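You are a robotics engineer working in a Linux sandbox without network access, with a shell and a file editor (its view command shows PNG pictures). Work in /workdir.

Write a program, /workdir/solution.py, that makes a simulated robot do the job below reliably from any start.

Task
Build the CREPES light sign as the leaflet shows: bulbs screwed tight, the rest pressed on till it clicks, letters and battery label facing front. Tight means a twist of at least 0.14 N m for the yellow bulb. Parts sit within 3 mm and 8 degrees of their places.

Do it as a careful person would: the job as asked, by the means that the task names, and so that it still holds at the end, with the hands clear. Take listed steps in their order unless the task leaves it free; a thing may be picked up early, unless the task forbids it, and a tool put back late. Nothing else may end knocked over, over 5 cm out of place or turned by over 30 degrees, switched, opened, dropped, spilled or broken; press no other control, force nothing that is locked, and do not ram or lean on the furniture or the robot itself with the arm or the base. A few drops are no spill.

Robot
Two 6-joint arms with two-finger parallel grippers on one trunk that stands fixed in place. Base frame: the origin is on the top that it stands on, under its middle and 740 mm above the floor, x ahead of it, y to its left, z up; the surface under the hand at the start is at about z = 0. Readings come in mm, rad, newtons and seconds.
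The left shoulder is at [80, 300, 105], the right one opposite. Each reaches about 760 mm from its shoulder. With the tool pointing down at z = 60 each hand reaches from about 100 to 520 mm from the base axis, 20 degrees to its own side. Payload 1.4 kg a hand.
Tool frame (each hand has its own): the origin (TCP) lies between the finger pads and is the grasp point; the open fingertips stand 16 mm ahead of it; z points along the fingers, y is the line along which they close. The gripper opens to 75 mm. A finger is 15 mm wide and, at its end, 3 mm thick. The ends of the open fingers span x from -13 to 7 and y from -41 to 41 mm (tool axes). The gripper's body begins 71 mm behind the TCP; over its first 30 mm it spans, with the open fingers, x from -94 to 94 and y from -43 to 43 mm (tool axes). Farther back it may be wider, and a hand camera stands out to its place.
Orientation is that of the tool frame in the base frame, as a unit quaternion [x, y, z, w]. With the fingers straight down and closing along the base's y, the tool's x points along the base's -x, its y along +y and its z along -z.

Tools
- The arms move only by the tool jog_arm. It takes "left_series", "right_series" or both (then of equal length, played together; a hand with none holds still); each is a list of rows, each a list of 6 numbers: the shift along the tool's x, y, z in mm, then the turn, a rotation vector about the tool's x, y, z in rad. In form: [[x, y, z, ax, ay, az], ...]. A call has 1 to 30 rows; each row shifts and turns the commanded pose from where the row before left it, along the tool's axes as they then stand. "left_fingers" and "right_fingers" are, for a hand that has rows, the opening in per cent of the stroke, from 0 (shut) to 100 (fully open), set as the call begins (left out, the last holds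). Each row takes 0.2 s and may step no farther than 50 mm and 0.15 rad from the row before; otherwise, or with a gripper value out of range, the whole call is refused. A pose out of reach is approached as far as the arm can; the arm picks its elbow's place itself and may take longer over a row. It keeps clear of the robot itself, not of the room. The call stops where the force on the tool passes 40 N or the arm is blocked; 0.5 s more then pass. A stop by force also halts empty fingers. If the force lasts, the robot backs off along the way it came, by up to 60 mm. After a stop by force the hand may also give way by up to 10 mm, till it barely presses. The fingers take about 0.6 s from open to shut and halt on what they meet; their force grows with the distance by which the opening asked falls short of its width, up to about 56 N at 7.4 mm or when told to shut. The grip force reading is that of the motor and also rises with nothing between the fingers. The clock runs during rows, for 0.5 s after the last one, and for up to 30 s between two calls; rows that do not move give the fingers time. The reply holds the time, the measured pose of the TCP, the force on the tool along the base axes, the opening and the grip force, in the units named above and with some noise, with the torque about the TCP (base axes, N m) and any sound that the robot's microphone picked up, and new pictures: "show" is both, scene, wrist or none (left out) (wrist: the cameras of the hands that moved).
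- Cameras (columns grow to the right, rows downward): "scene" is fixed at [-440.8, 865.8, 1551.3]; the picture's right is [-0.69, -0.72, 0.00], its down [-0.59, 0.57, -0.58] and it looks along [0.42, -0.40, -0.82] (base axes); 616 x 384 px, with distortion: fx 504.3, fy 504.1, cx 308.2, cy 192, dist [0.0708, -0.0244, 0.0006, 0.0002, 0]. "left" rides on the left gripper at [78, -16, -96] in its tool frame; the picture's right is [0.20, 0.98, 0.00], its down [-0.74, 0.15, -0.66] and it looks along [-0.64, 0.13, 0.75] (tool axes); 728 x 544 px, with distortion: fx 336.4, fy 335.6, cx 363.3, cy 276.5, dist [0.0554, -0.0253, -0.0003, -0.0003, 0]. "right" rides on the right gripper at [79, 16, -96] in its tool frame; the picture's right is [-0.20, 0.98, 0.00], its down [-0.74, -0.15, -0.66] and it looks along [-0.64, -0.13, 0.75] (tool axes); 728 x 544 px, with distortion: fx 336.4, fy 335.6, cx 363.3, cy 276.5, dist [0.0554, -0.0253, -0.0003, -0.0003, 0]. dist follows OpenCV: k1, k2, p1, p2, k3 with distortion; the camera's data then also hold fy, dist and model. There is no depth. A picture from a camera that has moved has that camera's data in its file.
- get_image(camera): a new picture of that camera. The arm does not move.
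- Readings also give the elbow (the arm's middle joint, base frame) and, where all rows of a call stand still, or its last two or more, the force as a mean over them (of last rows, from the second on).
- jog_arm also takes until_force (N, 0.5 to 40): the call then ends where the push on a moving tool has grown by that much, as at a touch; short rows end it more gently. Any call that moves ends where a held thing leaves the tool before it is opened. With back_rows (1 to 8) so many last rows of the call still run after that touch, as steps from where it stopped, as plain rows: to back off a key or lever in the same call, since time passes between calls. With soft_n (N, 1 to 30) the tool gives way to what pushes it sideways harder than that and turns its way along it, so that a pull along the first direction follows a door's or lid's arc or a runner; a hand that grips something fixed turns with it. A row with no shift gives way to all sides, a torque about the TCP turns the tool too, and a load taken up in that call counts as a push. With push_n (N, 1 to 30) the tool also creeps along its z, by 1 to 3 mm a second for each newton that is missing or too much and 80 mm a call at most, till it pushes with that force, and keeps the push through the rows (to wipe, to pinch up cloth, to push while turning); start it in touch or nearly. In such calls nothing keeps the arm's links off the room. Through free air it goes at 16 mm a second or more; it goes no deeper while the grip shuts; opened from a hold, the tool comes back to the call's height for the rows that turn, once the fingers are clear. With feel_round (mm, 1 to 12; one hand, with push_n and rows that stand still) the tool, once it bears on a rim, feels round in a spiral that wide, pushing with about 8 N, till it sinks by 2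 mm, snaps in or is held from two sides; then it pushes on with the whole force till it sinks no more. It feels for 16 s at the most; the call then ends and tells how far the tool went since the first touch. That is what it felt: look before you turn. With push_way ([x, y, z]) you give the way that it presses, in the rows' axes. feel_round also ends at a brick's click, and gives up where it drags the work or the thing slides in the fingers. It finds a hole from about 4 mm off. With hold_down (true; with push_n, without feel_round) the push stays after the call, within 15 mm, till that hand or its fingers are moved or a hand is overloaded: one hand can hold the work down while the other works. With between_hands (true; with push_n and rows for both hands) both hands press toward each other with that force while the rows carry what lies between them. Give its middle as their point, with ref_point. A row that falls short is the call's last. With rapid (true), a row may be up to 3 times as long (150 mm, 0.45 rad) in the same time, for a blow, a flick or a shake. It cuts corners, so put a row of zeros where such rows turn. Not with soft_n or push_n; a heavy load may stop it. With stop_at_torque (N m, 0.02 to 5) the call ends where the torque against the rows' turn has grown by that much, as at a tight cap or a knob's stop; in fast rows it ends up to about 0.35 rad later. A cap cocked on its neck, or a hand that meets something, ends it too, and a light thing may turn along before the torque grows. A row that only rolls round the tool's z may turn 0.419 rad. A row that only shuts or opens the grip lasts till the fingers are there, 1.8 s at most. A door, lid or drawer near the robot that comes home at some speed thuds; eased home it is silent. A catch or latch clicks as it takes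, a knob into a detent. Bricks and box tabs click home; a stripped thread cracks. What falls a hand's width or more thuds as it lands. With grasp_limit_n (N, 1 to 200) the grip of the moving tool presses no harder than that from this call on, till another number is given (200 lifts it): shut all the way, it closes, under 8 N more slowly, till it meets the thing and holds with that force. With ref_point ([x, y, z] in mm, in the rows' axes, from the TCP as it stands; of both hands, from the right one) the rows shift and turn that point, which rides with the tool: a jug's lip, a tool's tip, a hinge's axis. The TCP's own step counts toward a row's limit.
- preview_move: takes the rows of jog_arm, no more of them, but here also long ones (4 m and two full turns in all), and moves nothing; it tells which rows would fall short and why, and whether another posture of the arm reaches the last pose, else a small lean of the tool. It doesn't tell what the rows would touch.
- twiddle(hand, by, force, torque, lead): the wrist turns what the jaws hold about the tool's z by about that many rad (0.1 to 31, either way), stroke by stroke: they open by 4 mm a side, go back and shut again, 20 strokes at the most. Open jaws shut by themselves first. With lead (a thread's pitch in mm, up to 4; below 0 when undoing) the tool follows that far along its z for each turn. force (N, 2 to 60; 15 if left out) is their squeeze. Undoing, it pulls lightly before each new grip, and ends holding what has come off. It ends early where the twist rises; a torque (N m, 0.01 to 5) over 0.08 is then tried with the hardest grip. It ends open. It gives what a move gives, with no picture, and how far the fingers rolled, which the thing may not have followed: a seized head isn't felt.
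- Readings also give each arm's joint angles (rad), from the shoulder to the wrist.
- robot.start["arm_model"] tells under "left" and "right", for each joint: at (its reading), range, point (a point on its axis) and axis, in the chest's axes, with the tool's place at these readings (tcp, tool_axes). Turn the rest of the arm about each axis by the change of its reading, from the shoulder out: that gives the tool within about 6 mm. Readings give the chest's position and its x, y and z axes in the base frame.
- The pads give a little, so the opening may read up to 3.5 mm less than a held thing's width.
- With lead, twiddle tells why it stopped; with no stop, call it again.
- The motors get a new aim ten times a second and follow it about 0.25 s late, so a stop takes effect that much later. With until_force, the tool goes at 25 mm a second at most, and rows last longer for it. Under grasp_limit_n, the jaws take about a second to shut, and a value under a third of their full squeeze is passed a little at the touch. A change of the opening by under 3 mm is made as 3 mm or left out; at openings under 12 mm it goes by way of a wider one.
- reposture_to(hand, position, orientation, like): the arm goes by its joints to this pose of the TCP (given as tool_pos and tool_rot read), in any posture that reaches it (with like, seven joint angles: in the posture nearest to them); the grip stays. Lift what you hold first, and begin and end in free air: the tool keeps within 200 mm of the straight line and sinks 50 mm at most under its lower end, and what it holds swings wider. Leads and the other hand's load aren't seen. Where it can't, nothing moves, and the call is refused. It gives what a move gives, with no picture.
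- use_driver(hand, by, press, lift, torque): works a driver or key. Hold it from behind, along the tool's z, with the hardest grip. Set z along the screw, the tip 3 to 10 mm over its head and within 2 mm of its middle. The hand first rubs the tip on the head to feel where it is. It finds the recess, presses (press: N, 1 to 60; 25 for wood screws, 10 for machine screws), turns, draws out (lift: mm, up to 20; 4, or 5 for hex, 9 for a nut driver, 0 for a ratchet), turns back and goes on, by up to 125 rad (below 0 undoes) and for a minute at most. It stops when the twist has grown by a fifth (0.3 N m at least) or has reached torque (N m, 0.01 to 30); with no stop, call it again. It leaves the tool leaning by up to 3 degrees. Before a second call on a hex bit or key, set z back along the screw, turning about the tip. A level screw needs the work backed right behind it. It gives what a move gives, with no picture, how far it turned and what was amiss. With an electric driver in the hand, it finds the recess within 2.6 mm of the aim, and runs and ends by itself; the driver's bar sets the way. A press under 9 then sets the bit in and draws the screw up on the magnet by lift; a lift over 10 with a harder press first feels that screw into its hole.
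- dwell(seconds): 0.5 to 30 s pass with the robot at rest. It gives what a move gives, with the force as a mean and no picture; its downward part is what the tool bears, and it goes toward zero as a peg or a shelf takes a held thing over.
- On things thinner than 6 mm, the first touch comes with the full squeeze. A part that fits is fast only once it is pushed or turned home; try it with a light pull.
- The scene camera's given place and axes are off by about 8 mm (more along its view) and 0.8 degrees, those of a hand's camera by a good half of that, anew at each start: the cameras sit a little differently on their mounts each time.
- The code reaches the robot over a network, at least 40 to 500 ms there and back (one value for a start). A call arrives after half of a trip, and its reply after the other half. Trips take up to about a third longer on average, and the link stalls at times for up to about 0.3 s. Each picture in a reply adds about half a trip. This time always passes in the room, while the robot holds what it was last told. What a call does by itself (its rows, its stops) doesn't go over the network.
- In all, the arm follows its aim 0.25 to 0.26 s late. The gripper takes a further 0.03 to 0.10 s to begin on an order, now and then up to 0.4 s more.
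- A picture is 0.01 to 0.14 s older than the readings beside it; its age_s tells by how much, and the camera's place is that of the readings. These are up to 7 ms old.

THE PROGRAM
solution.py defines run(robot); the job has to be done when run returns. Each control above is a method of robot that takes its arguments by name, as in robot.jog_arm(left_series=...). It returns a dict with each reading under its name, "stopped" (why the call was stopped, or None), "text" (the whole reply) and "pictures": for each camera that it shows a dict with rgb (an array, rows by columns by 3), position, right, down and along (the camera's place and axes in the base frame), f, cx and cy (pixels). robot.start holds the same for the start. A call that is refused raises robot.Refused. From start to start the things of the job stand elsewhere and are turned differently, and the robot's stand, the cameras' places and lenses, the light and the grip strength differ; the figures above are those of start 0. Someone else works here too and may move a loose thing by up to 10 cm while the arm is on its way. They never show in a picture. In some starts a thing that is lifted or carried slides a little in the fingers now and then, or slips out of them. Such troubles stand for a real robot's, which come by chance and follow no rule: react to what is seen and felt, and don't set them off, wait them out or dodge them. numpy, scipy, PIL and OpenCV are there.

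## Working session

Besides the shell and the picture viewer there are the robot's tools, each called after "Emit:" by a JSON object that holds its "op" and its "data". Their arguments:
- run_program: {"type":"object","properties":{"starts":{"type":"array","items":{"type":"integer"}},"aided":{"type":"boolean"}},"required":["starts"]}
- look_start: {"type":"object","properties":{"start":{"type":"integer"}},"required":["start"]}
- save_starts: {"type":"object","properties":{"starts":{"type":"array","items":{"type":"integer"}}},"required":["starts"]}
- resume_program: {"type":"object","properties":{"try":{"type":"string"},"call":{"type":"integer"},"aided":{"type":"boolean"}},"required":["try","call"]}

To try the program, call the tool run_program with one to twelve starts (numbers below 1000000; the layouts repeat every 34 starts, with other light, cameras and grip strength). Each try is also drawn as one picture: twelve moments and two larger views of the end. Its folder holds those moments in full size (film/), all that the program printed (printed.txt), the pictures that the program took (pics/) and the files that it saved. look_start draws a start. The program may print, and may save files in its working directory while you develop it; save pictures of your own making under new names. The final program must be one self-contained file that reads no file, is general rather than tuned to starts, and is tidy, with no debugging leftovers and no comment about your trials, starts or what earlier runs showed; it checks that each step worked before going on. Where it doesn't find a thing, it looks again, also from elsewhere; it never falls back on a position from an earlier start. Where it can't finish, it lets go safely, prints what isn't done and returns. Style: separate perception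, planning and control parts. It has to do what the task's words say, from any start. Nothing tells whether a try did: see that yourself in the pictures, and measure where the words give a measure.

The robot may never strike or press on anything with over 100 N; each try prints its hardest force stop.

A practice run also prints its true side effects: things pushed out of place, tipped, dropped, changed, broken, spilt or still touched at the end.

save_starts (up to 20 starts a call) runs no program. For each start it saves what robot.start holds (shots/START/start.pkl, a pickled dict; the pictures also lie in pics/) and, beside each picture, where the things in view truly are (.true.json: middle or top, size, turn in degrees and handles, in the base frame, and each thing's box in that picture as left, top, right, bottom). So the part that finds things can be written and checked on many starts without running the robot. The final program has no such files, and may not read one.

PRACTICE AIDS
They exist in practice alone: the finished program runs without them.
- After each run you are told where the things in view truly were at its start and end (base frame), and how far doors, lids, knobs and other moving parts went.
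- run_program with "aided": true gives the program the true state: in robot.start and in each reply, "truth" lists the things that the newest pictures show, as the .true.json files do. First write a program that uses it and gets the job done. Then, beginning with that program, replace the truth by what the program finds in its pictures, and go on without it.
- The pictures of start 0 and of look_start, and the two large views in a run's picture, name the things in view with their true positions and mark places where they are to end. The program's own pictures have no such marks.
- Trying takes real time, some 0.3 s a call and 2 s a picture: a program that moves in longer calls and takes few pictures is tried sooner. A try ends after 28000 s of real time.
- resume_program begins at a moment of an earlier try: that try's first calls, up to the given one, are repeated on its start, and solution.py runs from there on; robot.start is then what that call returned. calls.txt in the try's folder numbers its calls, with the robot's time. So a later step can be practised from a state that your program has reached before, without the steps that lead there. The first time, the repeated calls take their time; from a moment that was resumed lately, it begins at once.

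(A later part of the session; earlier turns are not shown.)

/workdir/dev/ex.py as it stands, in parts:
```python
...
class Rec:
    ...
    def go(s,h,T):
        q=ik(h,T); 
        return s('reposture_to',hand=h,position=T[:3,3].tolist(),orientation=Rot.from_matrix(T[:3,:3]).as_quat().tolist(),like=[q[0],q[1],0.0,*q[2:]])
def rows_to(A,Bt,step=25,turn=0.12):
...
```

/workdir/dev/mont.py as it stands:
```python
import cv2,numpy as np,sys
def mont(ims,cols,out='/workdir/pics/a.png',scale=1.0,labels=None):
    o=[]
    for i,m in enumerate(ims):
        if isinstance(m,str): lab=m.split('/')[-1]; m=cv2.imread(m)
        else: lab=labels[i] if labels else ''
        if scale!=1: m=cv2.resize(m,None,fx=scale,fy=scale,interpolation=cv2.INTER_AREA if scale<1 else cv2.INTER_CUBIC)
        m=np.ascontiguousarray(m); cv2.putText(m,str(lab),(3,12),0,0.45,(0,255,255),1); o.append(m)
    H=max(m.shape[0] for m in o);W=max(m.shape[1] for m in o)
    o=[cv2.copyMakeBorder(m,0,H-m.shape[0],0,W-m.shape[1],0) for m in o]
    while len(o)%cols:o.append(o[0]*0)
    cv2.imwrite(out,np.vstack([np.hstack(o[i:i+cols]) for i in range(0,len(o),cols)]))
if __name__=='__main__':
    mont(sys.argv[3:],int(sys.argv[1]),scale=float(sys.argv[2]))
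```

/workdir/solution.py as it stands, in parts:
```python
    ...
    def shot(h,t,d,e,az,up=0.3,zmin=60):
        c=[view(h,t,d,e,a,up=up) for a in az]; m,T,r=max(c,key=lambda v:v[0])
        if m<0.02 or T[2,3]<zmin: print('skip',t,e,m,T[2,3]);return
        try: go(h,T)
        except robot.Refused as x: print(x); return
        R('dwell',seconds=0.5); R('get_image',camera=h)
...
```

```bash
mkdir -p /workdir/src; cd /workdir; cat > src/10_geometry.py <<'EOF'
# ----------------------------------------------------------------------------------------------
# Geometry and arm kinematics (mm, rad; poses are 4 x 4 matrices and may be stacked)
# ----------------------------------------------------------------------------------------------

HANDS = ("left", "right")
SIDE = {"left": 1.0, "right": -1.0}
OTHER = {"left": "right", "right": "left"}
UP = np.array([0.0, 0.0, 1.0])

ARM_FOOT = np.array([60.0, 300.0, 105.0])
SHOULDER_OFFSET, UPPER_ARM, FOREARM, FOREARM_BEND, WRIST_LINK = 20.0, 264.0, 252.2, 0.2402, 74.0
WRIST_TO_TCP = np.array([44.0, 0.0, 166.2])
JOINT_LOW = np.array([-2.583, -1.536, 0.035, -1.536, 0.035, -2.059])
JOINT_HIGH = np.array([3.019, 2.059, 3.054, 1.536, 3.107, 2.059])


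def turn(axis, angle):
    """Rotation matrices about a coordinate axis (0, 1 or 2)."""
    angle = np.asarray(angle, float)
    i, j = (axis + 1) % 3, (axis + 2) % 3
    out = np.zeros(angle.shape + (3, 3))
    out[..., axis, axis] = 1.0
    out[..., i, i] = out[..., j, j] = np.cos(angle)
    out[..., j, i] = np.sin(angle)
    out[..., i, j] = -np.sin(angle)
    return out


def pose(rotation=np.eye(3), position=(0.0, 0.0, 0.0)):
    rotation, position = np.asarray(rotation, float), np.asarray(position, float)
    out = np.zeros(np.broadcast_shapes(rotation.shape[:-2], position.shape[:-1]) + (4, 4))
    out[..., :3, :3], out[..., :3, 3], out[..., 3, 3] = rotation, position, 1.0
    return out


def shift(x, y, z):
    return pose(position=(x, y, z))


def inverse(frame):
    rotation = np.swapaxes(frame[..., :3, :3], -1, -2)
    return pose(rotation, -np.einsum("...ij,...j->...i", rotation, frame[..., :3, 3]))


def carry(frame, points):
    """Points (n, 3) taken through one pose or a stack of poses."""
    points = np.asarray(points, float)
    if points.ndim == 1:
        return frame[..., :3, :3] @ points + frame[..., :3, 3]
    return points @ np.swapaxes(frame[..., :3, :3], -1, -2) + frame[..., None, :3, 3]


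def to_step(frame):
    """A pose as six numbers: shift, then rotation vector."""
    return np.concatenate([frame[:3, 3], Rotation.from_matrix(frame[:3, :3]).as_rotvec()])


def from_step(step):
    return pose(Rotation.from_rotvec(step[3:]).as_matrix(), step[:3])


def blend(start, end, share):
    """The pose that share of the way along the straight line and the shortest turn."""
    return start @ from_step(share * to_step(inverse(start) @ end))


def apart(a, b):
    """Distance and angle between two poses."""
    step = to_step(inverse(a) @ b)
    return np.linalg.norm(step[:3]), np.linalg.norm(step[3:])


def unit(vectors):
    vectors = np.asarray(vectors, float)
    return vectors / np.maximum(np.linalg.norm(vectors, axis=-1, keepdims=True), 1e-9)


def wrap(angle):
    return (angle + np.pi) % (2 * np.pi) - np.pi


def swing(source, target):
    """The smallest rotation that takes one direction to another."""
    axis = np.cross(unit(source), unit(target))
    angle = np.arctan2(np.linalg.norm(axis), unit(source) @ unit(target))
    return Rotation.from_rotvec(unit(axis) * angle).as_matrix()


def arm_chain(hand, joints):
    """The tool pose, and a point on each joint's axis and that axis, for stacked joint angles."""
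    side = SIDE[hand]
    q = np.moveaxis(np.asarray(joints, float), -1, 0)
    yaw = turn(2, -side * q[0])
    foot = np.broadcast_to(ARM_FOOT * [1, side, 1], yaw.shape[:-1])
    shoulder = foot + SHOULDER_OFFSET * yaw[..., 0]
    elbow = shoulder + UPPER_ARM * (yaw @ turn(1, q[1]))[..., 2]
    knuckle = elbow + FOREARM * (yaw @ turn(1, q[1] + q[2] - FOREARM_BEND))[..., 2]
    pitched = yaw @ turn(1, q[1] + q[2] + q[3])
    wrist = knuckle + WRIST_LINK * pitched[..., 2]
    tool = pitched @ turn(0, -side * (q[4] - np.pi / 2)) @ turn(2, -side * q[5])
    points = np.stack([foot, shoulder, elbow, knuckle, wrist, wrist], -2)
    axes = np.stack([-side * yaw[..., 2], yaw[..., 1], yaw[..., 1], yaw[..., 1],
                     -side * pitched[..., 0], -side * tool[..., 2]], -2)
    return pose(tool, wrist + tool @ WRIST_TO_TCP), points, axes


def arm_pose(hand, joints):
    return arm_chain(hand, joints)[0]


def arm_joints(hand, tool):
    """Elbow-up joint angles for stacked tool poses, and how far (rad) they stay from any limit."""
    side = SIDE[hand]
    rotation = tool[..., :3, :3]
    wrist = tool[..., :3, 3] - rotation @ WRIST_TO_TCP - ARM_FOOT * [1, side, 1]
    yaw = np.arctan2(wrist[..., 1], wrist[..., 0])
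    local = turn(2, -yaw) @ rotation
    sway = -np.arcsin(np.clip(local[..., 1, 2], -1, 1))
    pitch = np.arctan2(local[..., 0, 2], local[..., 2, 2])
    roll = np.arctan2(local[..., 1, 0], local[..., 1, 1])
    radius = np.hypot(wrist[..., 0], wrist[..., 1])
    out = radius - SHOULDER_OFFSET - WRIST_LINK * np.sin(pitch)
    high = wrist[..., 2] - WRIST_LINK * np.cos(pitch)
    cosine = (out ** 2 + high ** 2 - UPPER_ARM ** 2 - FOREARM ** 2) / (2 * UPPER_ARM * FOREARM)
    bend = np.arccos(np.clip(cosine, -1, 1))
    lift = np.arctan2(out, high) - np.arctan2(FOREARM * np.sin(bend), UPPER_ARM + FOREARM * np.cos(bend))
    elbow = bend + FOREARM_BEND
    joints = np.stack([-side * yaw, lift, elbow, wrap(pitch - lift - elbow),
                       np.pi / 2 - side * sway, -side * roll], -1)
    room = np.minimum(joints - JOINT_LOW, JOINT_HIGH - joints).min(-1)
    room = np.minimum(room, np.where(cosine < 1, 0.5 * (bend - 0.15), 1 - cosine - 0.075))
    return joints, np.minimum(room, (radius - 90.0) / 200.0)
EOF
cat > src/20_solids.py <<'EOF'
# ----------------------------------------------------------------------------------------------
# Solid models
# ----------------------------------------------------------------------------------------------

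NOTHING, BLUE, BLACK, RED, YELLOW, PALE, BRASS, STEEL = range(8)


class Outline:
    """A plane figure (outer loops counter-clockwise, holes clockwise) that tells what it covers."""

    SCALE = 4.0

    def __init__(self, loops):
        self.loops = [np.asarray(loop, float) for loop in loops]
        corners = np.concatenate(self.loops)
        self.low, self.high = corners.min(0), corners.max(0)
        size = np.ceil((self.high - self.low) * self.SCALE).astype(int) + 1
        self.mask = np.zeros(size[::-1], np.uint8)
        cv2.fillPoly(self.mask, [np.int32(np.round((loop - self.low) * self.SCALE)) for loop in self.loops], 1)

    def covers(self, a, b):
        col = np.round((a - self.low[0]) * self.SCALE).astype(int)
        row = np.round((b - self.low[1]) * self.SCALE).astype(int)
        rows, cols = self.mask.shape
        within = (col >= 0) & (col < cols) & (row >= 0) & (row < rows)
        return within & (self.mask[row.clip(0, rows - 1), col.clip(0, cols - 1)] > 0)


def spaced(a, b, spacing):
    """Evenly spaced points on the segment from a to b, its ends left out."""
    count = max(1, int(round(np.linalg.norm(np.subtract(b, a)) / spacing)))
    return np.asarray(a) + np.outer((np.arange(count) + 0.5) / count, np.subtract(b, a))


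def edge_rows(points, first, second, radius):
    """Rows of an edge table: the middle of the rounding, the two faces' normals and the radius."""
    points = np.atleast_2d(points)
    first, second = (np.broadcast_to(n, points.shape) for n in (first, second))
    agree = np.sum(first * second, 1, keepdims=True)
    middle = points - radius * (first + second) / (1 + agree)
    return np.hstack([middle, first, second, np.full_like(agree, radius)])


class Prism:
    """An outline drawn out along the z of its frame."""

    def __init__(self, loops, bottom, top, material, bevel=0.0, frame=np.eye(4)):
        self.outline, self.bottom, self.top = Outline(loops), bottom, top
        self.material, self.bevel, self.frame = material, bevel, frame
        self.low, self.high = np.append(self.outline.low, bottom), np.append(self.outline.high, top)

    def holds(self, p):
        return self.outline.covers(p[:, 0], p[:, 1]) & (p[:, 2] >= self.bottom) & (p[:, 2] <= self.top)

    def edges(self, spacing):
        rows = []
        for loop in self.outline.loops:
            ends = np.roll(loop, -1, 0)
            normals = np.c_[unit(ends - loop)[:, ::-1] * [1, -1], np.zeros(len(loop))]
            for a, b, normal, before in zip(loop, ends, normals, np.roll(normals, 1, 0)):
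                for z, cap in ((self.bottom, -UP), (self.top, UP)):
                    rows.append(edge_rows(spaced([*a, z], [*b, z], spacing), normal, cap, self.bevel))
                if np.cross(before, normal)[2] > 0:
                    upright = spaced([*a, self.bottom], [*a, self.top], spacing)
                    rows.append(edge_rows(upright, before, normal, self.bevel))
        return np.vstack(rows)


class Lathe:
    """A counter-clockwise (radius, height) profile turned about the z of its frame."""

    def __init__(self, profile, material, frame=np.eye(4)):
        self.outline, self.material, self.frame = Outline([profile]), material, frame
        reach = self.outline.high[0]
        self.low = np.array([-reach, -reach, self.outline.low[1]])
        self.high = np.array([reach, reach, self.outline.high[1]])

    def holds(self, p):
        return self.outline.covers(np.hypot(p[:, 0], p[:, 1]), p[:, 2])

    def edges(self, spacing):
        profile = self.outline.loops[0]
        ends = np.roll(profile, -1, 0)
        normals = unit(ends - profile)[:, ::-1] * [1, -1]
        count = int(np.clip(2 * np.pi * self.high[0] / spacing, 12, 48))
        angles = 2 * np.pi * np.arange(count) / count

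        def around(flat, offset=0.0):
            return turn(2, angles + offset) @ [flat[0], 0.0, flat[1]]

        rows, half = [], np.pi / count
        for a, b, normal, before in zip(profile, ends, normals, np.roll(normals, 1, 0)):
            if a[0] > 0 and before[0] * normal[1] - before[1] * normal[0] > 0:
                rows.append(edge_rows(around(a), around(before), around(normal), 0.0))
            if normal[0] > 0.1:
                for point in spaced(a, b, spacing):
                    rows.append(edge_rows(around(point), around(normal, -half), around(normal, half), 0.0))
        return np.vstack(rows)


def rectangle(x0, x1, y0, y1):
    return [(x0, y0), (x1, y0), (x1, y1), (x0, y1)]


def box(x0, x1, y0, y1, z0, z1, material, bevel=0.0):
    return Prism([rectangle(x0, x1, y0, y1)], z0, z1, material, bevel)


def rod(x, y, radius, bottom, top, material, bore=0.0):
    return Lathe(rectangle(bore, radius, bottom, top), material, shift(x, y, 0))


class Model:
    """A rigid thing: its edges for fitting to pictures and its voxels (1 mm) for sight lines."""

    def __init__(self, solids, spacing=3.0):
        self.solids = solids
        bounds = [carry(s.frame, list(product(*zip(s.low, s.high)))) for s in solids]
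        self.low, self.high = np.vstack(bounds).min(0), np.vstack(bounds).max(0)
        self.middle = (self.low + self.high) / 2
        self.corners = np.array(list(product(*zip(self.low, self.high))))
        self.origin = np.floor(self.low) - 1
        self.voxels = np.zeros(np.ceil(self.high - self.origin).astype(int) + 1, np.uint8)
        tables = []
        for index, (solid, bound) in enumerate(zip(solids, bounds)):
            first = np.floor(bound.min(0) - self.origin).astype(int)
            last = np.ceil(bound.max(0) - self.origin).astype(int)
            for layer in range(first[2], last[2]):
                cells = np.mgrid[first[0]:last[0], first[1]:last[1], layer:layer + 1].reshape(3, -1).T
                filled = solid.holds(carry(inverse(solid.frame), cells + self.origin + 0.5))
                self.voxels[tuple(cells[filled].T)] = solid.material
            rows, rotation = solid.edges(spacing), solid.frame[:3, :3]
            tables.append(np.c_[carry(solid.frame, rows[:, :3]), rows[:, 3:6] @ rotation.T,
                                rows[:, 6:9] @ rotation.T, rows[:, 9], np.full(len(rows), index)])
        table = np.vstack(tables)
        self.points, self.first, self.second = table[:, :3], table[:, 3:6], table[:, 6:9]
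        self.radius, self.owner = table[:, 9:10], table[:, 10].astype(int)
        self.material = np.array([solid.material for solid in solids])[self.owner]
        self.sharp = np.sum(self.first * self.second, 1) < 0.75

    def material_at(self, points):
        cells = np.floor(points - self.origin).astype(np.int32)
        cells = np.clip(cells, 0, np.array(self.voxels.shape, np.int32) - 1)
        return self.voxels[cells[..., 0], cells[..., 1], cells[..., 2]]

    def first_hit(self, starts, directions):
        """The material that each ray meets first."""
        with np.errstate(divide="ignore", invalid="ignore"):
            a, b = (self.low - starts) / directions, (self.high - starts) / directions
        enter = np.maximum(np.nanmax(np.minimum(a, b), 1), 0.0)
        length = np.nanmin(np.maximum(a, b), 1) - enter
        hit = np.zeros(len(starts), np.uint8)
        for begin in np.arange(0.0, 480.0, 30.0):
            open_ = np.flatnonzero((hit == NOTHING) & (length > begin))
            if not len(open_):
                break
            along = enter[open_, None] + begin + np.arange(0.5, 30.0, 1.5)
            met = self.material_at(starts[open_, None] + along[..., None] * directions[open_, None])
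            hit[open_] = met[np.arange(len(open_)), (met > 0).argmax(1)]
        return hit

    def skin(self, spacing):
        """Points on the surface, about that far apart."""
        filled = self.voxels > 0
        cells = np.argwhere(filled & ~ndimage.binary_erosion(filled))
        _, keep = np.unique(cells // spacing, axis=0, return_index=True)
        return cells[keep] + self.origin + 0.5
EOF
cat > src/40_vision.py <<'EOF'
# ----------------------------------------------------------------------------------------------
# Perception: pictures and fitting models to them
# ----------------------------------------------------------------------------------------------


def ramp(values, low, high):
    return np.clip((values - low) / (high - low), 0.0, 1.0)


class Picture:
    """One camera picture with its lens and, for each material, how much each pixel looks like it."""

    def __init__(self, shot):
        axes = np.array([shot["right"], shot["down"], shot["along"]], float).T
        self.given = pose(Rotation.from_matrix(axes).as_matrix(), shot["position"])
        self.camera = self.given
        self.focal = np.array([shot["f"], shot.get("fy", shot["f"])], float)
        self.centre = np.array([shot["cx"], shot["cy"]], float) + PIXEL_OFFSET
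        self.lens = np.array(shot.get("dist", np.zeros(5)), float)
        self.rgb = cv2.GaussianBlur(np.asarray(shot["rgb"], np.float32), (0, 0), 0.7)
        self.size = np.array(self.rgb.shape[1::-1])
        self.hidden = np.zeros(self.rgb.shape[:2], np.uint8)
        self.looks = self._classify()

    def _classify(self):
        red, green, blue = cv2.split(cv2.GaussianBlur(self.rgb, (0, 0), 0.6) + 4.0)
        bright = np.maximum(np.maximum(red, green), blue)
        looks = np.zeros(red.shape + (8,), np.float32)
        looks[..., BLUE] = ramp((blue - red) / (blue + red + 30.0), 0.06, 0.22)
        looks[..., RED] = ramp(red / green, 1.45, 2.1) * ramp(green / blue, 2.2, 1.8)
        looks[..., YELLOW] = ramp(green / blue, 1.6, 2.3) * ramp(red / green, 1.65, 1.45)
        coloured = looks.max(2)
        looks[..., BLACK] = ramp(bright, 105.0, 65.0) * ramp(blue - red, 45.0, 25.0) * (1 - looks[..., RED])
        looks[..., BRASS] = ramp(blue / red, 1.3, 0.9)
        looks[..., PALE] = looks[..., STEEL] = (1 - coloured) * ramp(bright, 30.0, 50.0)
        looks[..., NOTHING] = 1.0
        return looks

    def project(self, points):
        """Pixels of points given in the camera's axes."""
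        flat = points[..., :2] / np.maximum(points[..., 2:], 1e-3)
        square = np.minimum(np.sum(flat ** 2, -1, keepdims=True), 2.5)
        k1, k2, p1, p2, k3 = self.lens
        x, y = flat[..., :1], flat[..., 1:]
        skew = np.concatenate([2 * p1 * x * y + p2 * (square + 2 * x * x),
                               2 * p2 * x * y + p1 * (square + 2 * y * y)], -1)
        skew = np.clip(skew, -0.01, 0.01)
        return (flat * (1 + square * (k1 + square * (k2 + square * k3))) + skew) * self.focal + self.centre

    def rays(self, pixels):
        """Directions, in the camera's axes, of pixels."""
        matrix = np.array([[self.focal[0], 0, self.centre[0]], [0, self.focal[1], self.centre[1]], [0, 0, 1]])
        flat = cv2.undistortPoints(np.asarray(pixels, float).reshape(-1, 1, 2), matrix, self.lens)[:, 0]
        return np.c_[flat, np.ones(len(flat))]

    def pixels_of(self, points):
        """Pixels of points given in the room."""
        return self.project(carry(inverse(self.camera), points))

    def sample(self, image, pixels):
        pixels = np.asarray(pixels, np.float32)
        flat = pixels if pixels.ndim == 3 else pixels[None]
        layers = [image] if image.ndim == 2 or image.shape[2] <= 4 else np.split(image, 2, 2)
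        out = [cv2.remap(np.ascontiguousarray(layer), flat[..., 0], flat[..., 1], cv2.INTER_LINEAR,
                         borderMode=cv2.BORDER_REPLICATE) for layer in layers]
        out = out[0] if len(out) == 1 else np.concatenate(out, 2)
        return out if pixels.ndim == 3 else out[0]

    def shows(self, pixels, border=3):
        """Which pixels lie in the picture and are not covered by the hand."""
        within = np.all((pixels > border) & (pixels < self.size - 1 - border), -1)
        cells = np.clip(pixels, 0, self.size - 1).astype(int)
        return within & (self.hidden[cells[..., 1], cells[..., 0]] == 0)

    def cover(self, points, grow, mask=None):
        """Marks the hull of points (camera axes) as hiding what lies behind it."""
        points = points[points[:, 2] > 8.0]
        if len(points) > 2:
            hull = cv2.convexHull(np.int32(np.clip(self.project(points), -4000, 4000)))
            mask = self.hidden if mask is None else mask
            cv2.fillConvexPoly(mask, hull, 1)
            cv2.polylines(mask, [hull], True, 1, 2 * grow + 1)


class Contour:
    """The edges of a model that a camera sees, with the material on each side of them."""

    def __init__(self, model, seen_from, picture, blockers=()):
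        eye = inverse(seen_from)[:3, 3]
        view = unit(model.points - eye)
        a, b = np.sum(model.first * view, 1), np.sum(model.second * view, 1)
        rim = a * b < 0
        crease = (np.maximum(a, b) < -0.12) & model.sharp
        keep = np.flatnonzero(rim | crease)
        view, rim, first, second = view[keep], rim[keep, None], model.first[keep], model.second[keep]
        outward = unit(np.where(rim, np.abs(b[keep, None]) * first + np.abs(a[keep, None]) * second, first + second))
        points = model.points[keep] + model.radius[keep] * outward
        across = np.where(rim, outward, unit(np.cross(view, np.cross(first, second))))
        lifted = points + 1.4 * unit(first + second)
        seen = carry(seen_from, points)
        visible = (seen[:, 2] > 20.0) & picture.shows(picture.project(seen), -25)
        visible[visible] = model.first_hit(lifted[visible], -view[visible]) == NOTHING
        for blocker, frame in blockers:
            into = inverse(frame) @ seen_from
            visible[visible] = blocker.first_hit(carry(into, lifted[visible]),
                                                 -view[visible] @ into[:3, :3].T) == NOTHING
        self.index = keep[visible]
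        self.points, self.across, self.rim = points[visible], across[visible], rim[visible, 0]
        self.inner = model.material[self.index]
        behind = model.first_hit(self.points + 1.6 * self.across, view[visible])
        self.outer = np.where(self.rim, behind, self.inner)

    def in_picture(self, seen_from, picture):
        """Camera points, pixels and unit normals in the picture."""
        seen = carry(seen_from, self.points)
        across = self.across @ seen_from[:3, :3].T
        pixels = picture.project(seen)
        along = unit(picture.project(seen + 0.2 * np.cross(across, unit(seen))) - pixels)
        normals = along[:, ::-1] * [1, -1]
        sign = np.sign(np.sum(normals * (picture.project(seen + 0.2 * across) - pixels), 1))
        return seen, pixels, normals * sign[:, None]

    def match(self, picture, pixels, normals, reach):
        """How far along its normal each edge is found (pixels), and how well it shows (0 to 1)."""
        steps = np.arange(-np.ceil(2 * reach) - 3, np.ceil(2 * reach) + 4)
        line = pixels[:, None] + steps[None, :, None] * normals[:, None]
        beside = normals[:, None, ::-1] * [1.2, -1.2]
        colour = sum(picture.sample(picture.rgb, line + k * beside) for k in (-1, 0, 1)) / 3
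        looks = picture.sample(picture.looks, line)
        rows = np.arange(len(pixels))
        slope = np.linalg.norm(colour[:, 4:-2] - colour[:, 2:-4], axis=2)
        level = (colour[:, 5:-1] + colour[:, 1:-5]).sum(2) / 6 + 25.0
        own, other = looks[rows, :, self.inner], looks[rows, :, self.outer]
        plain = (self.inner == self.outer) | (self.inner == PALE) | (self.inner == STEEL)
        beyond = np.where((self.outer == NOTHING)[:, None], 1 - 0.85 * own, other)
        fitting = own[:, 1:-5] * np.where(plain[:, None], np.maximum(other, 0.5), beyond)[:, 5:-1]
        contrast = np.maximum(slope - 2.0, 0.0) / level
        strength = contrast / (contrast + 0.08) * fitting * picture.shows(line[:, 3:-3])
        peak = np.zeros(slope.shape, bool)
        peak[:, 1:-1] = (slope[:, 1:-1] >= slope[:, :-2]) & (slope[:, 1:-1] > slope[:, 2:])
        steps = steps[3:-3]
        best = np.argmax(strength * peak * np.exp(-0.5 * (steps / (1.2 * reach)) ** 2), 1).clip(1, len(steps) - 2)
        before, at, after = (slope[rows, best + k] for k in (-1, 0, 1))
        fine = np.clip(0.5 * (after - before) / np.maximum(2 * at - before - after, 1e-6), -0.5, 0.5)
        return steps[best] + fine, (strength * peak)[rows, best] * picture.shows(pixels)


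def edge_jacobian(points, seen, normals, rotation, picture):
    """Pixels that each edge moves along its normal for a small step of the model in its own axes."""
    scaled = normals * picture.focal / seen[:, 2:]
    pull = np.c_[scaled, -np.sum(scaled * seen[:, :2], 1) / seen[:, 2]] @ rotation
    return np.c_[pull, np.cross(points, pull)]


@dataclass
class Fit:
    """A model's pose in the camera's axes, what the picture tells of it, and the share of edges met."""
    seen_from: np.ndarray
    information: np.ndarray
    support: float
    count: int


def fit_model(model, picture, guess, spread, reaches, blockers=(), start=None):
    """Moves a model till its edges lie on those of the picture; spread is the guess's covariance."""
    current, firmness = guess if start is None else start, np.linalg.inv(spread)
    information, support, count = np.zeros((6, 6)), 0.0, 0
    for reach in reaches:
        contour = Contour(model, current, picture, blockers)
        if len(contour.points) < 8:
            return Fit(current, np.zeros((6, 6)), 0.0, 0)
        trust = np.where(contour.inner != contour.outer, 1.0, 0.4 if contour.inner[0] == PALE or reach < 5 else 0.1)
        trust = trust * np.where(contour.rim, 1.0, 0.5)
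        for _ in range(2):
            _, pixels, normals = contour.in_picture(current, picture)
            offsets, strength = contour.match(picture, pixels, normals, reach)
            found = pixels + offsets[:, None] * normals
            scale = max(0.35 * reach, 0.5)
            for _ in range(3):
                seen = carry(current, contour.points)
                miss = np.sum((found - picture.project(seen)) * normals, 1)
                weight = trust * strength / (1 + (miss / scale) ** 2) / (2.0 * scale) ** 2
                jacobian = edge_jacobian(contour.points, seen, normals, current[:3, :3], picture)
                information = jacobian.T @ (weight[:, None] * jacobian)
                pull = jacobian.T @ (weight * miss) - firmness @ to_step(inverse(guess) @ current)
                current = current @ from_step(np.linalg.solve(information + firmness, pull))
        usable = picture.shows(pixels) * trust
        met = usable * ramp(strength, 0.1, 0.35) * (np.abs(miss) < 1.5)
        support, count = met.sum() / max(usable.sum(), 1.0), int((met > 0.1).sum())
    return Fit(current, information, support, count)


def spread_of(shifts, turns, about=(0.0, 0.0, 0.0), axes=np.eye(3)):
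    """Covariance of a pose step, from deviations (mm, degrees) along given axes about a point."""
    deviations = np.concatenate([np.broadcast_to(shifts, 3), np.radians(np.broadcast_to(turns, 3))])
    spread = adjoint(pose(axes, about)) * deviations
    return spread @ spread.T


def adjoint(frame):
    """Takes a small step in a frame's own axes to the same step in its parent's."""
    rotation = frame[:3, :3]
    return np.block([[rotation, np.cross(frame[:3, 3], rotation.T).T], [np.zeros((3, 3)), rotation]])
EOF
cat > src/00_head.py <<'EOF'
"""Builds the CREPES light sign: bulbs, dimmer knob, battery pack and letters, in the leaflet's order."""

from dataclasses import dataclass, field
from itertools import product

import cv2
import numpy as np
from scipy import ndimage
from scipy.spatial.transform import Rotation

PIXEL_OFFSET = 0.0
EOF
cat > dev/build.py <<'EOF'
import glob,sys
def build(extra=None,out='/workdir/dev/sol.py'):
    parts=[open(f).read().strip('\n') for f in sorted(glob.glob('/workdir/src/*.py'))]
    if extra: parts.append(open(extra).read())
    open(out,'w').write('\n\n\n'.join(parts)+'\n')
if __name__=='__main__':
    build()
    if len(sys.argv)>1: build(None if sys.argv[1]=='final' else sys.argv[1],'/workdir/solution.py')
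EOF
cat > dev/u.py <<'EOF'
import sys,pickle,json,time,glob; sys.path.insert(0,'/workdir/dev')
import build; build.build()
from sol import *
from mont import mont
np.set_printoptions(precision=2,suppress=True,linewidth=170)
def loadpic(path):
    j=json.load(open(path[:-4]+'.json')); j['rgb']=cv2.imread(path)[...,::-1]; return j
def q6(r,h): q=r[h+'_joint angles']; return np.array(q[:2]+q[3:])
def tool(r,h): return pose(Rotation.from_quat(r[h+'_tool_rot']).as_matrix(),r[h+'_tool_pos'])
def shots(log):
    L=pickle.load(open(log,'rb'));last=None
    for n,kw,o in L:
        if 'left_tool_pos' in o: last=o
        for h,p in (o.get('pictures') or {}).items(): yield h,p,last
def draw(pic,items,zoom=1,gamma=0.75,crop=None):
    im=np.uint8(255*(np.clip(pic.rgb[...,::-1],0,255)/255.)**gamma)
    im[pic.hidden>0]=im[pic.hidden>0]*0.8+[0,0,30]
    im=cv2.resize(im,None,fx=zoom,fy=zoom,interpolation=cv2.INTER_CUBIC)
    for k,(m,T) in enumerate(items):
        c=Contour(m,T,pic)
        if not len(c.points): continue
        _,px,n=c.in_picture(T,pic); off,st=c.match(pic,px,n,1.5)
        for p,o,s in zip((px+.5)*zoom-.5,off,st):
            cv2.circle(im,(int(round(p[0])),int(round(p[1]))),0 if zoom<2 else 1,(0,255,0) if s>0.15 and abs(o)<1.5 else (255,0,255),-1)
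    if crop is not None: im=im[max(0,int(crop[1]*zoom)):int(crop[3]*zoom),max(0,int(crop[0]*zoom)):int(crop[2]*zoom)]
    return im
def deg(s): s=np.array(s,float).copy(); s[...,3:]*=57.296; return s
EOF
cat > dev/t1.py <<'EOF'
from u import *
def base_model(g):
    g=type('g',(),g)
    S=[box(-210,210,-g.d,g.d,0,g.h1,BLUE,g.bev),box(-210,210,g.ys,g.d,g.h1-4,g.h2,BLUE,g.bev)]
    S+=[rod(k*g.sp,g.sy,g.ro,g.h1,g.sh,BLACK,g.ri) for k in(-1.5,-.5,.5,1.5)]
    S+=[Prism([rectangle(g.bx-g.bw,g.bx+g.bw,g.sy-g.bd,g.sy+g.bd),rectangle(g.bx-g.bwi,g.bx+g.bwi,g.sy-g.bdi,g.sy+g.bdi)[::-1]],g.h1,g.bh,BLACK,0.3)]
    S+=[rod(g.kx,g.sy,g.cr,g.h1,g.ch,STEEL),rod(g.kx,g.sy,g.kr,g.h1,g.kh,STEEL)]
    S+=[rod((k-2.5)*g.pp+s*g.pd/2,g.py,g.pr,g.h2,g.ph,BRASS) for k in range(6) for s in(-1,1)]
    return Model(S,4.0)
G=dict(d=75,h1=32,h2=62,ys=15,bev=1,sp=72,sy=-40,ro=18,ri=14,sh=48,bx=180,bw=24.5,bd=18.5,bwi=20.5,bdi=14.5,bh=52,kx=-176,cr=7,ch=34,kr=3,kh=47,pp=62,pd=26,py=45,pr=2.5,ph=73)
if __name__=='__main__':
    t=time.time();M=base_model(G);print(time.time()-t,len(M.points))
    B=pose(turn(2,-np.pi/2),[412,0,0]);ims=[];out=[]
    for i,(h,p,r) in enumerate(shots('runs/005_start13/log.pkl')):
        if i<3: continue
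        P=Picture(p); P.hidden[330:]=1;t=time.time()
        g=inverse(P.camera)@B
        f=fit_model(M,P,g,spread_of(8,3,P.camera[:3,3]@B[:3,:3]-B[:3,3]@B[:3,:3]),[24,16,10,6,3,1.5])
        C=B@inverse(f.seen_from); e=to_step(inverse(P.camera)@C)
        print(i,h,round(f.support,2),f.count,deg(e),round(time.time()-t,2)); out.append((h,p,r,f))
        if i in(4,9,25,30): ims.append(draw(P,[(M,f.seen_from)],crop=(0,0,728,400)))
    mont(ims,2); pickle.dump(out,open('dev/fits13.pkl','wb'))
EOF
python3 dev/t1.py
```

```text
0.15300440788269043 3012
3 left 0.64 448 [-2.78  0.65  1.21 -1.69 -0.06  0.57] 0.14
4 left 0.71 318 [-2.16  6.53  4.21 -0.12  1.32  1.6 ] 0.12
5 left 0.74 257 [ 2.4   0.58  0.93 -0.13 -1.22  0.02] 0.11
6 left 0.76 658 [-3.21 -2.86  4.06 -1.9  -0.45  0.7 ] 0.19
7 left 0.4 289 [  1.26  10.73 -11.25   0.27  -0.35   0.09] 0.15
8 left 0.61 404 [-5.54  1.86  5.67 -1.28  0.69  1.12] 0.14
9 left 0.72 317 [-3.05  0.04  1.17 -1.09 -0.19 -0.01] 0.13
10 left 0.78 549 [-1.09  8.3   3.33  0.7   1.02  2.17] 0.16
11 left 0.66 384 [ 1.02  1.    0.82 -0.77 -1.09 -0.12] 0.14
12 left 0.63 611 [-3.78 -1.1   4.45 -1.91  0.33  1.  ] 0.18
13 left 0.63 442 [ 1.14  8.48 -4.9  -0.21  0.25  0.64] 0.16
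14 left 0.57 566 [-2.53 -0.75  3.55 -1.73 -0.34  0.74] 0.2
15 left 0.75 394 [ 2.41  0.65  3.25 -1.41 -1.05  0.46] 0.15
16 left 0.59 350 [ 1.65  2.63  2.49 -1.45 -0.87  0.84] 0.15
17 left 0.71 539 [0.4  9.03 2.86 0.96 0.53 2.05] 0.18
18 left 0.67 505 [-5.23  0.37  5.84 -1.5   0.3   1.58] 0.17
19 left 0.56 499 [-0.66  0.41  4.22 -1.45 -0.41  0.52] 0.16
20 left 0.58 516 [-1.18 -0.05  3.73 -1.5  -0.48  0.55] 0.18
21 left 0.62 538 [-1.24 -0.02  3.72 -1.48 -0.5   0.57] 0.17
22 left 0.62 533 [-1.19 -0.19  3.72 -1.53 -0.5   0.57] 0.17
23 left 0.55 502 [-1.35 -0.17  3.62 -1.51 -0.48  0.6 ] 0.17
24 right 0.69 500 [-11.02  -1.88   6.5    2.45   0.99  -3.52] 0.15
25 right 0.64 395 [-6.88 -3.02 -0.08  2.63  3.    0.3 ] 0.15
26 right 0.64 262 [-9.13 -2.3  -0.48  2.47  2.97 -0.33] 0.12
27 right 0.69 714 [-1.53 -0.85  6.1   1.8  -1.2  -2.67] 0.22
28 right 0.73 385 [-0.67 -1.83  8.7  -0.93 -0.42 -4.29] 0.15
29 right 0.63 452 [-5.47  0.85  4.47  2.87 -0.51 -2.62] 0.18
30 right 0.81 377 [ 0.78 -2.2   7.01  0.15 -1.39 -3.4 ] 0.13
31 right 0.67 422 [-6.37 -6.32  1.11  1.5   3.45  1.28] 0.15
32 right 0.64 604 [-4.43  1.15  5.78  1.81 -0.16 -3.51] 0.19
33 right 0.66 475 [-4.13  1.39  6.45  1.51 -0.5  -3.74] 0.17
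34 right 0.61 588 [-1.42 -1.06 11.22  0.08 -1.61 -3.68] 0.19
35 right 0.62 338 [-7.83 -9.57  0.76  0.81  4.16  0.31] 0.16
36 right 0.73 422 [-9.05  3.38 -0.33  4.1   0.93 -1.14] 0.17
37 right 0.6 606 [-4.29 -1.97  7.78  1.74 -1.17 -3.17] 0.19
38 right 0.61 512 [-3.11 -0.49  9.53 -0.04 -0.24 -4.53] 0.17
39 right 0.63 646 [-5.24 -0.76  4.55  2.49 -0.52 -2.38] 0.19
40 right 0.57 506 [-0.77  1.32  5.85  1.12 -0.89 -3.58] 0.17
41 right 0.56 490 [-1.06  1.17  6.11  1.21 -0.92 -3.59] 0.17
42 right 0.63 537 [-1.21  1.16  5.93  1.12 -0.96 -3.58] 0.17
43 right 0.65 545 [-1.16  1.11  6.01  1.1  -0.99 -3.58] 0.17
44 right 0.57 505 [-1.45  1.33  6.12  1.15 -1.02 -3.53] 0.17
```

View /workdir/pics/a.png

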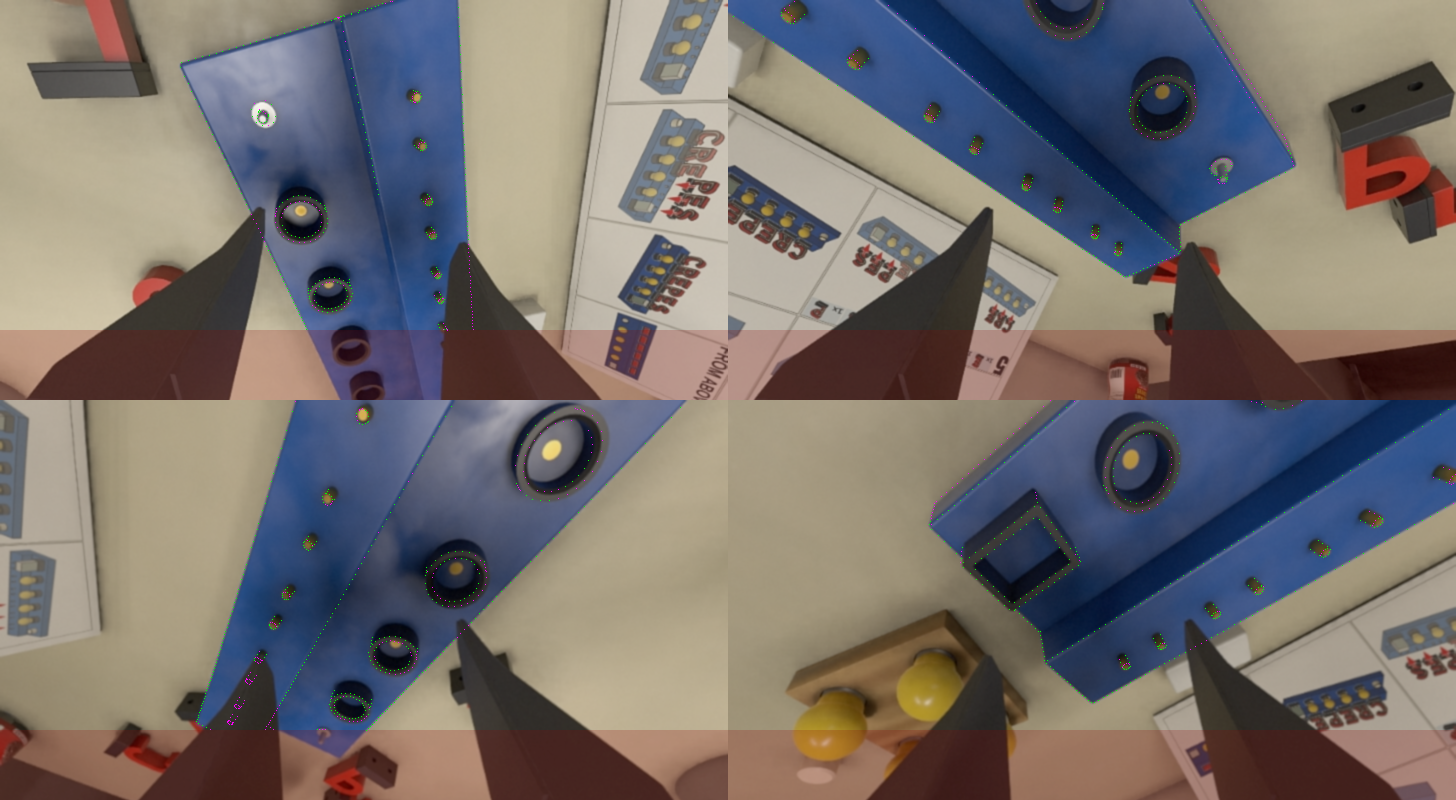

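```bash
cd /workdir; cat > dev/shape.py <<'EOF'
from u import *
def refine_shape(make,G,free,obs,iters=4,reach=2.0,sig=1.5,intr=False,verbose=True,blockers=None):
    """obs: list of [Picture, seen_from, prior(guess,spread) or None]"""
    G=dict(G);G0=dict(G);n=len(free)+(3 if intr else 0)
    for it in range(iters):
        M=make(G);D=[]
        for k in free:
            for e in (0.01,-0.01):
                M2=make({**G,k:G[k]+e})
                if len(M2.points)==len(M.points): break
            else: print('topology',k); M2=M
            D.append(((M2.points-M.points)/e,(M2.radius-M.radius)/e))
        H=np.eye(n)/sig**2;b=np.zeros(n);b[:len(free)]=np.array([G0[k]-G[k] for k in free])/sig**2;rs=[];sup=[]
        for o in obs:
            P,T=o[0],o[1]; g,sp=o[2] if len(o)>2 else (T,spread_of(5,3))
            f=fit_model(M,P,g,sp,[reach*1.5,reach],start=T);T=o[1]=f.seen_from;sup.append(f.support)
            c=Contour(M,T,P)
            if len(c.points)<8: continue
            seen,px,nm=c.in_picture(T,P);off,st=c.match(P,px,nm,reach)
            w=st/(1+(off/(0.5*reach))**2)*np.where(c.rim,1,.5)*4
            J=edge_jacobian(c.points,seen,nm,T[:3,:3],P);out=unit(c.points-M.points[c.index]+1e-6*c.across)
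            K=np.array([np.sum(J[:,:3]*(d[c.index]+dr[c.index]*out),1) for d,dr in D]).T.reshape(len(J),-1)
            if intr: K=np.c_[K,np.sum((px-P.centre)*nm,1)/336,nm]
            A=J.T@(w[:,None]*J)+np.linalg.inv(sp);C=J.T@(w[:,None]*K);Ai=np.linalg.inv(A)
            gp=J.T@(w*off)-np.linalg.inv(sp)@to_step(inverse(g)@T)
            H+=K.T@(w[:,None]*K)-C.T@Ai@C;b+=K.T@(w*off)-C.T@Ai@gp;rs+=list(off[st>.3])
        d=np.linalg.solve(H,b);sd=np.sqrt(np.diag(np.linalg.inv(H)))
        for k,v in zip(free,d):G[k]+=v
        if intr:
            for o in obs: o[0].focal*=1+d[-3]/336;o[0].centre+=d[-2:]
        if verbose: print(it,'mad',np.median(np.abs(rs)).round(3),'support',np.mean(sup).round(2),np.min(sup).round(2),*((obs[0][0].focal,obs[0][0].centre) if intr else ()))
    if verbose: print(' '.join(f'{k}={G[k]:.2f}({s:.2f})' for k,s in zip(free,sd)))
    return G
EOF
cat > dev/t2.py <<'EOF'
from shape import *
from t1 import base_model,G
out=pickle.load(open('dev/fits13.pkl','rb'))
for hand in HANDS:
    obs=[]
    for h,p,r,f in out:
        if h!=hand or f.support<0.5: continue
        P=Picture(p);P.hidden[330:]=1;obs.append([P,f.seen_from])
    obs=obs[:17]
    G2=refine_shape(base_model,G,[k for k in G if k not in('sp','h1')],obs,iters=5,intr=True)
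M=base_model(G2)
mont([draw(obs[3][0],[(M,obs[3][1])],zoom=2,crop=(50,0,728,300))],1)
EOF
python3 dev/t2.py
```

```text
0 mad 0.438 support 0.67 0.56 [336.25 335.45] [362.6 276.3]
1 mad 0.367 support 0.73 0.63 [336.4 335.6] [362.2  276.42]
2 mad 0.325 support 0.73 0.63 [336.07 335.27] [362.   276.09]
3 mad 0.307 support 0.73 0.63 [335.89 335.09] [361.95 275.86]
4 mad 0.302 support 0.72 0.62 [335.79 334.99] [361.9  275.79]
d=75.06(0.04) h2=62.66(0.08) ys=14.74(0.06) bev=3.33(0.16) sy=-40.03(0.04) ro=18.47(0.01) ri=13.58(0.02) sh=49.83(0.08) bx=179.12(0.13) bw=24.17(0.11) bd=18.22(0.06) bwi=20.39(0.11) bdi=14.26(0.07) bh=53.37(0.12) kx=-175.09(0.04) cr=6.98(0.04) ch=34.41(0.18) kr=2.88(0.03) kh=45.48(0.13) pp=61.96(0.02) pd=25.98(0.03) py=45.07(0.05) pr=2.60(0.01) ph=72.52(0.11)
0 mad 0.519 support 0.66 0.57 [335.64 334.84] [362.86 274.96]
1 mad 0.38 support 0.73 0.65 [335.16 334.36] [362.97 274.55]
2 mad 0.329 support 0.74 0.65 [335.01 334.21] [363.24 274.64]
3 mad 0.295 support 0.74 0.65 [335.06 334.26] [363.27 274.68]
4 mad 0.278 support 0.74 0.65 [335.1 334.3] [363.26 274.7 ]
d=74.96(0.03) h2=62.96(0.07) ys=15.03(0.05) bev=1.81(0.16) sy=-40.11(0.03) ro=18.47(0.01) ri=13.55(0.02) sh=50.44(0.07) bx=179.06(0.03) bw=24.33(0.03) bd=18.38(0.03) bwi=20.41(0.03) bdi=14.24(0.03) bh=53.95(0.07) kx=-175.34(0.13) cr=6.65(0.08) ch=35.75(0.18) kr=2.68(0.07) kh=47.26(0.14) pp=62.03(0.01) pd=26.02(0.03) py=45.14(0.04) pr=2.69(0.01) ph=73.07(0.11)
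```

View /workdir/pics/a.png

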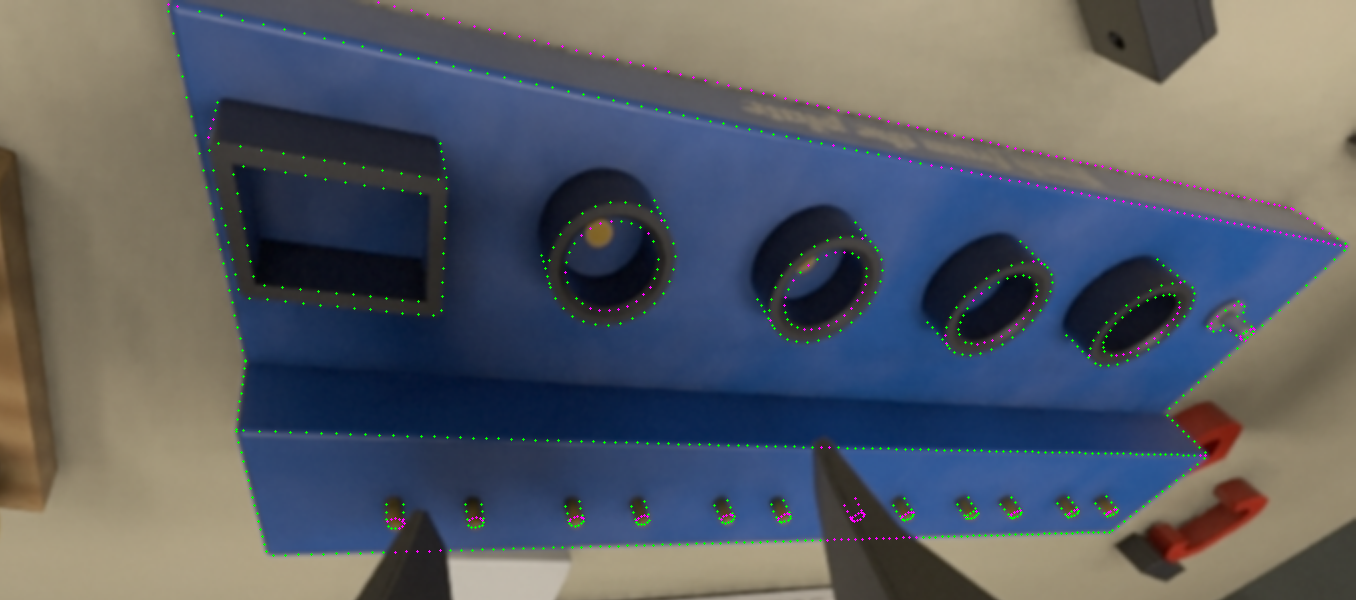

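```bash
cd /workdir; python3 - <<'EOF'
import re
s=open('src/40_vision.py').read()
s=s.replace("""        lifted = points + 1.4 * unit(first + second)
""","""        near_first = (a < b)[keep, None]
        near, far = np.where(near_first, first, second), np.where(near_first, second, first)
        lifted = points + np.where(rim, 1.4 * near - model.sharp[keep, None] * far, near + far)
""")
open('src/40_vision.py','w').write(s)
EOF
python3 - <<'EOF'
import sys; sys.path.insert(0,'/workdir/dev')
from mont import *
D='runs/004_start13/pics/'
g=lambda f,x,y,w,z:cv2.resize(np.uint8(255*(cv2.imread(f)[y:y+w,x:x+w]/255.)**.7),None,fx=z,fy=z,interpolation=cv2.INTER_CUBIC)
mont([g(D+'003_left.png',360,245,60,6),g(D+'014_left.png',265,15,60,6),g(D+'003_left.png',245,50,120,3),g('runs/006_start10/pics/059_left.png',290,120,90,4)],4)
EOF
```

```text
(no output)
```

View /workdir/pics/a.png

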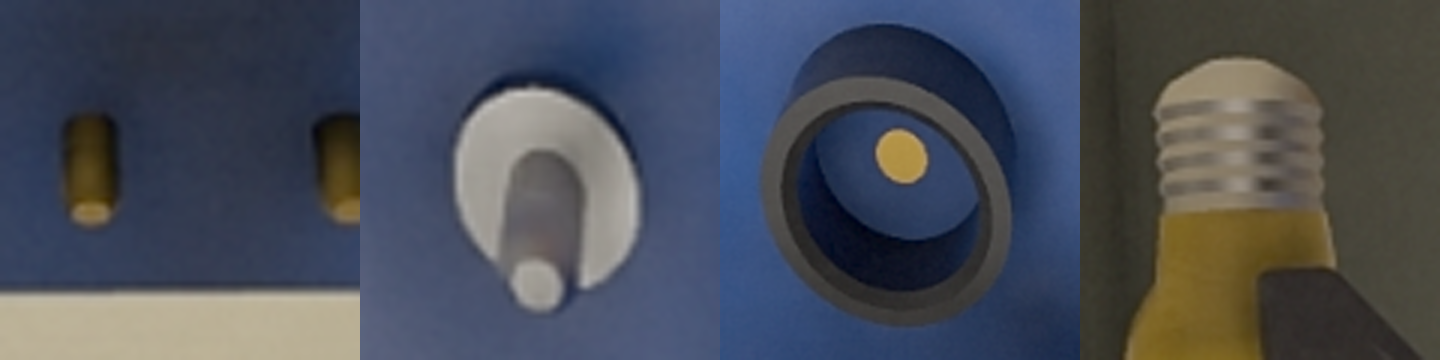

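```bash
cd /workdir; cat > dev/t2.py <<'EOF'
from shape import *
def pin(x,y,r,b,t,c,m): return Lathe([(0,b),(r,b),(r,t-c),(r-c,t),(0,t)],m,shift(x,y,0))
def base_model(g):
    g=type('g',(),g)
    S=[box(-210,210,-g.d,g.d,0,g.h1,BLUE,g.bev),box(-210,210,g.ys,g.d,g.h1-4,g.h2,BLUE,g.bev)]
    S+=[Lathe([(g.ri,g.h1),(g.ro,g.h1),(g.ro,g.sh),(g.rc,g.sh),(g.ri,g.sh-1.5)],BLACK,shift(k*g.sp,g.sy,0)) for k in(-1.5,-.5,.5,1.5)]
    S+=[rod(k*g.sp,g.sy,g.gr,g.h1-1,g.gh,BRASS) for k in(-1.5,-.5,.5,1.5)]
    S+=[Prism([rectangle(g.bx-g.bw,g.bx+g.bw,g.sy-g.bd,g.sy+g.bd),rectangle(g.bx-g.bwi,g.bx+g.bwi,g.sy-g.bdi,g.sy+g.bdi)[::-1]],g.h1,g.bh,BLACK,0.3)]
    S+=[rod(g.kx,g.sy,g.cr,g.h1,g.ch,STEEL),pin(g.kx,g.sy,g.kr,g.ch,g.kh,1,STEEL)]
    S+=[pin((k-2.5)*g.pp+s*g.pd/2,g.py,g.pr,g.h2,g.ph,1,BRASS) for k in range(6) for s in(-1,1)]
    return Model(S,4.0)
G=dict(d=75,h1=32,h2=62,ys=15,bev=1.5,sp=72,sy=-40,ro=18.5,ri=13.5,rc=15,sh=50,bx=179,bw=24.3,bd=18.3,bwi=20.4,bdi=14.3,bh=54,kx=-175,cr=7,ch=34,kr=3,kh=47,pp=62,pd=26,py=45,pr=2.6,ph=73,gr=4,gh=32.5)
if __name__=='__main__':
  out=pickle.load(open('dev/fits13.pkl','rb'))
  for hand in HANDS:
    obs=[]
    for h,p,r,f in out:
        if h!=hand or f.support<0.5: continue
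        P=Picture(p);P.hidden[330:]=1;obs.append([P,f.seen_from])
    obs=obs[:17]
    G2=refine_shape(base_model,G,[k for k in G if k not in('sp','ph','bev')],obs,iters=5,intr=True)
EOF
python3 dev/t2.py
```

```text
topology h1
topology h2
0 mad 0.408 support 0.73 0.61 [337.06 336.26] [362.5  276.44]
topology h2
1 mad 0.205 support 0.75 0.63 [336.42 335.62] [362.52 276.17]
2 mad 0.217 support 0.74 0.63 [335.95 335.15] [362.47 275.83]
3 mad 0.225 support 0.75 0.64 [335.48 334.69] [362.53 275.58]
4 mad 0.197 support 0.75 0.64 [335.48 334.69] [362.53 275.55]
d=74.74(0.02) h1=30.52(0.06) h2=61.97(0.03) ys=14.99(0.04) sy=-40.13(0.02) ro=18.46(0.01) ri=13.48(0.01) rc=14.66(0.22) sh=49.32(0.06) bx=179.11(0.09) bw=24.29(0.09) bd=18.36(0.04) bwi=20.38(0.09) bdi=14.34(0.06) bh=52.58(0.10) kx=-175.25(0.03) cr=6.80(0.03) ch=33.46(0.11) kr=2.83(0.02) kh=45.98(0.11) pp=62.05(0.01) pd=26.03(0.02) py=45.05(0.03) pr=2.71(0.01) gr=3.90(0.03) gh=30.90(0.09)
topology h1
topology h2
0 mad 0.36 support 0.75 0.61 [335.92 335.12] [363.52 275.99]
topology h2
1 mad 0.225 support 0.75 0.62 [335.35 334.55] [363.42 275.65]
2 mad 0.233 support 0.74 0.61 [335.13 334.33] [363.48 275.46]
3 mad 0.225 support 0.75 0.63 [334.97 334.17] [363.45 275.34]
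4 mad 0.241 support 0.75 0.63 [334.82 334.02] [363.39 275.3 ]
d=74.81(0.02) h1=30.74(0.05) h2=62.06(0.03) ys=14.92(0.03) sy=-40.04(0.02) ro=18.41(0.01) ri=13.51(0.01) rc=15.24(0.02) sh=49.54(0.05) bx=179.06(0.02) bw=24.37(0.02) bd=18.49(0.02) bwi=20.42(0.03) bdi=14.29(0.03) bh=52.71(0.06) kx=-176.07(0.10) cr=6.08(0.07) ch=34.02(0.13) kr=2.90(0.05) kh=46.05(0.11) pp=62.07(0.01) pd=26.04(0.03) py=45.22(0.03) pr=2.61(0.01) gr=4.00(0.04) gh=30.96(0.09)
```

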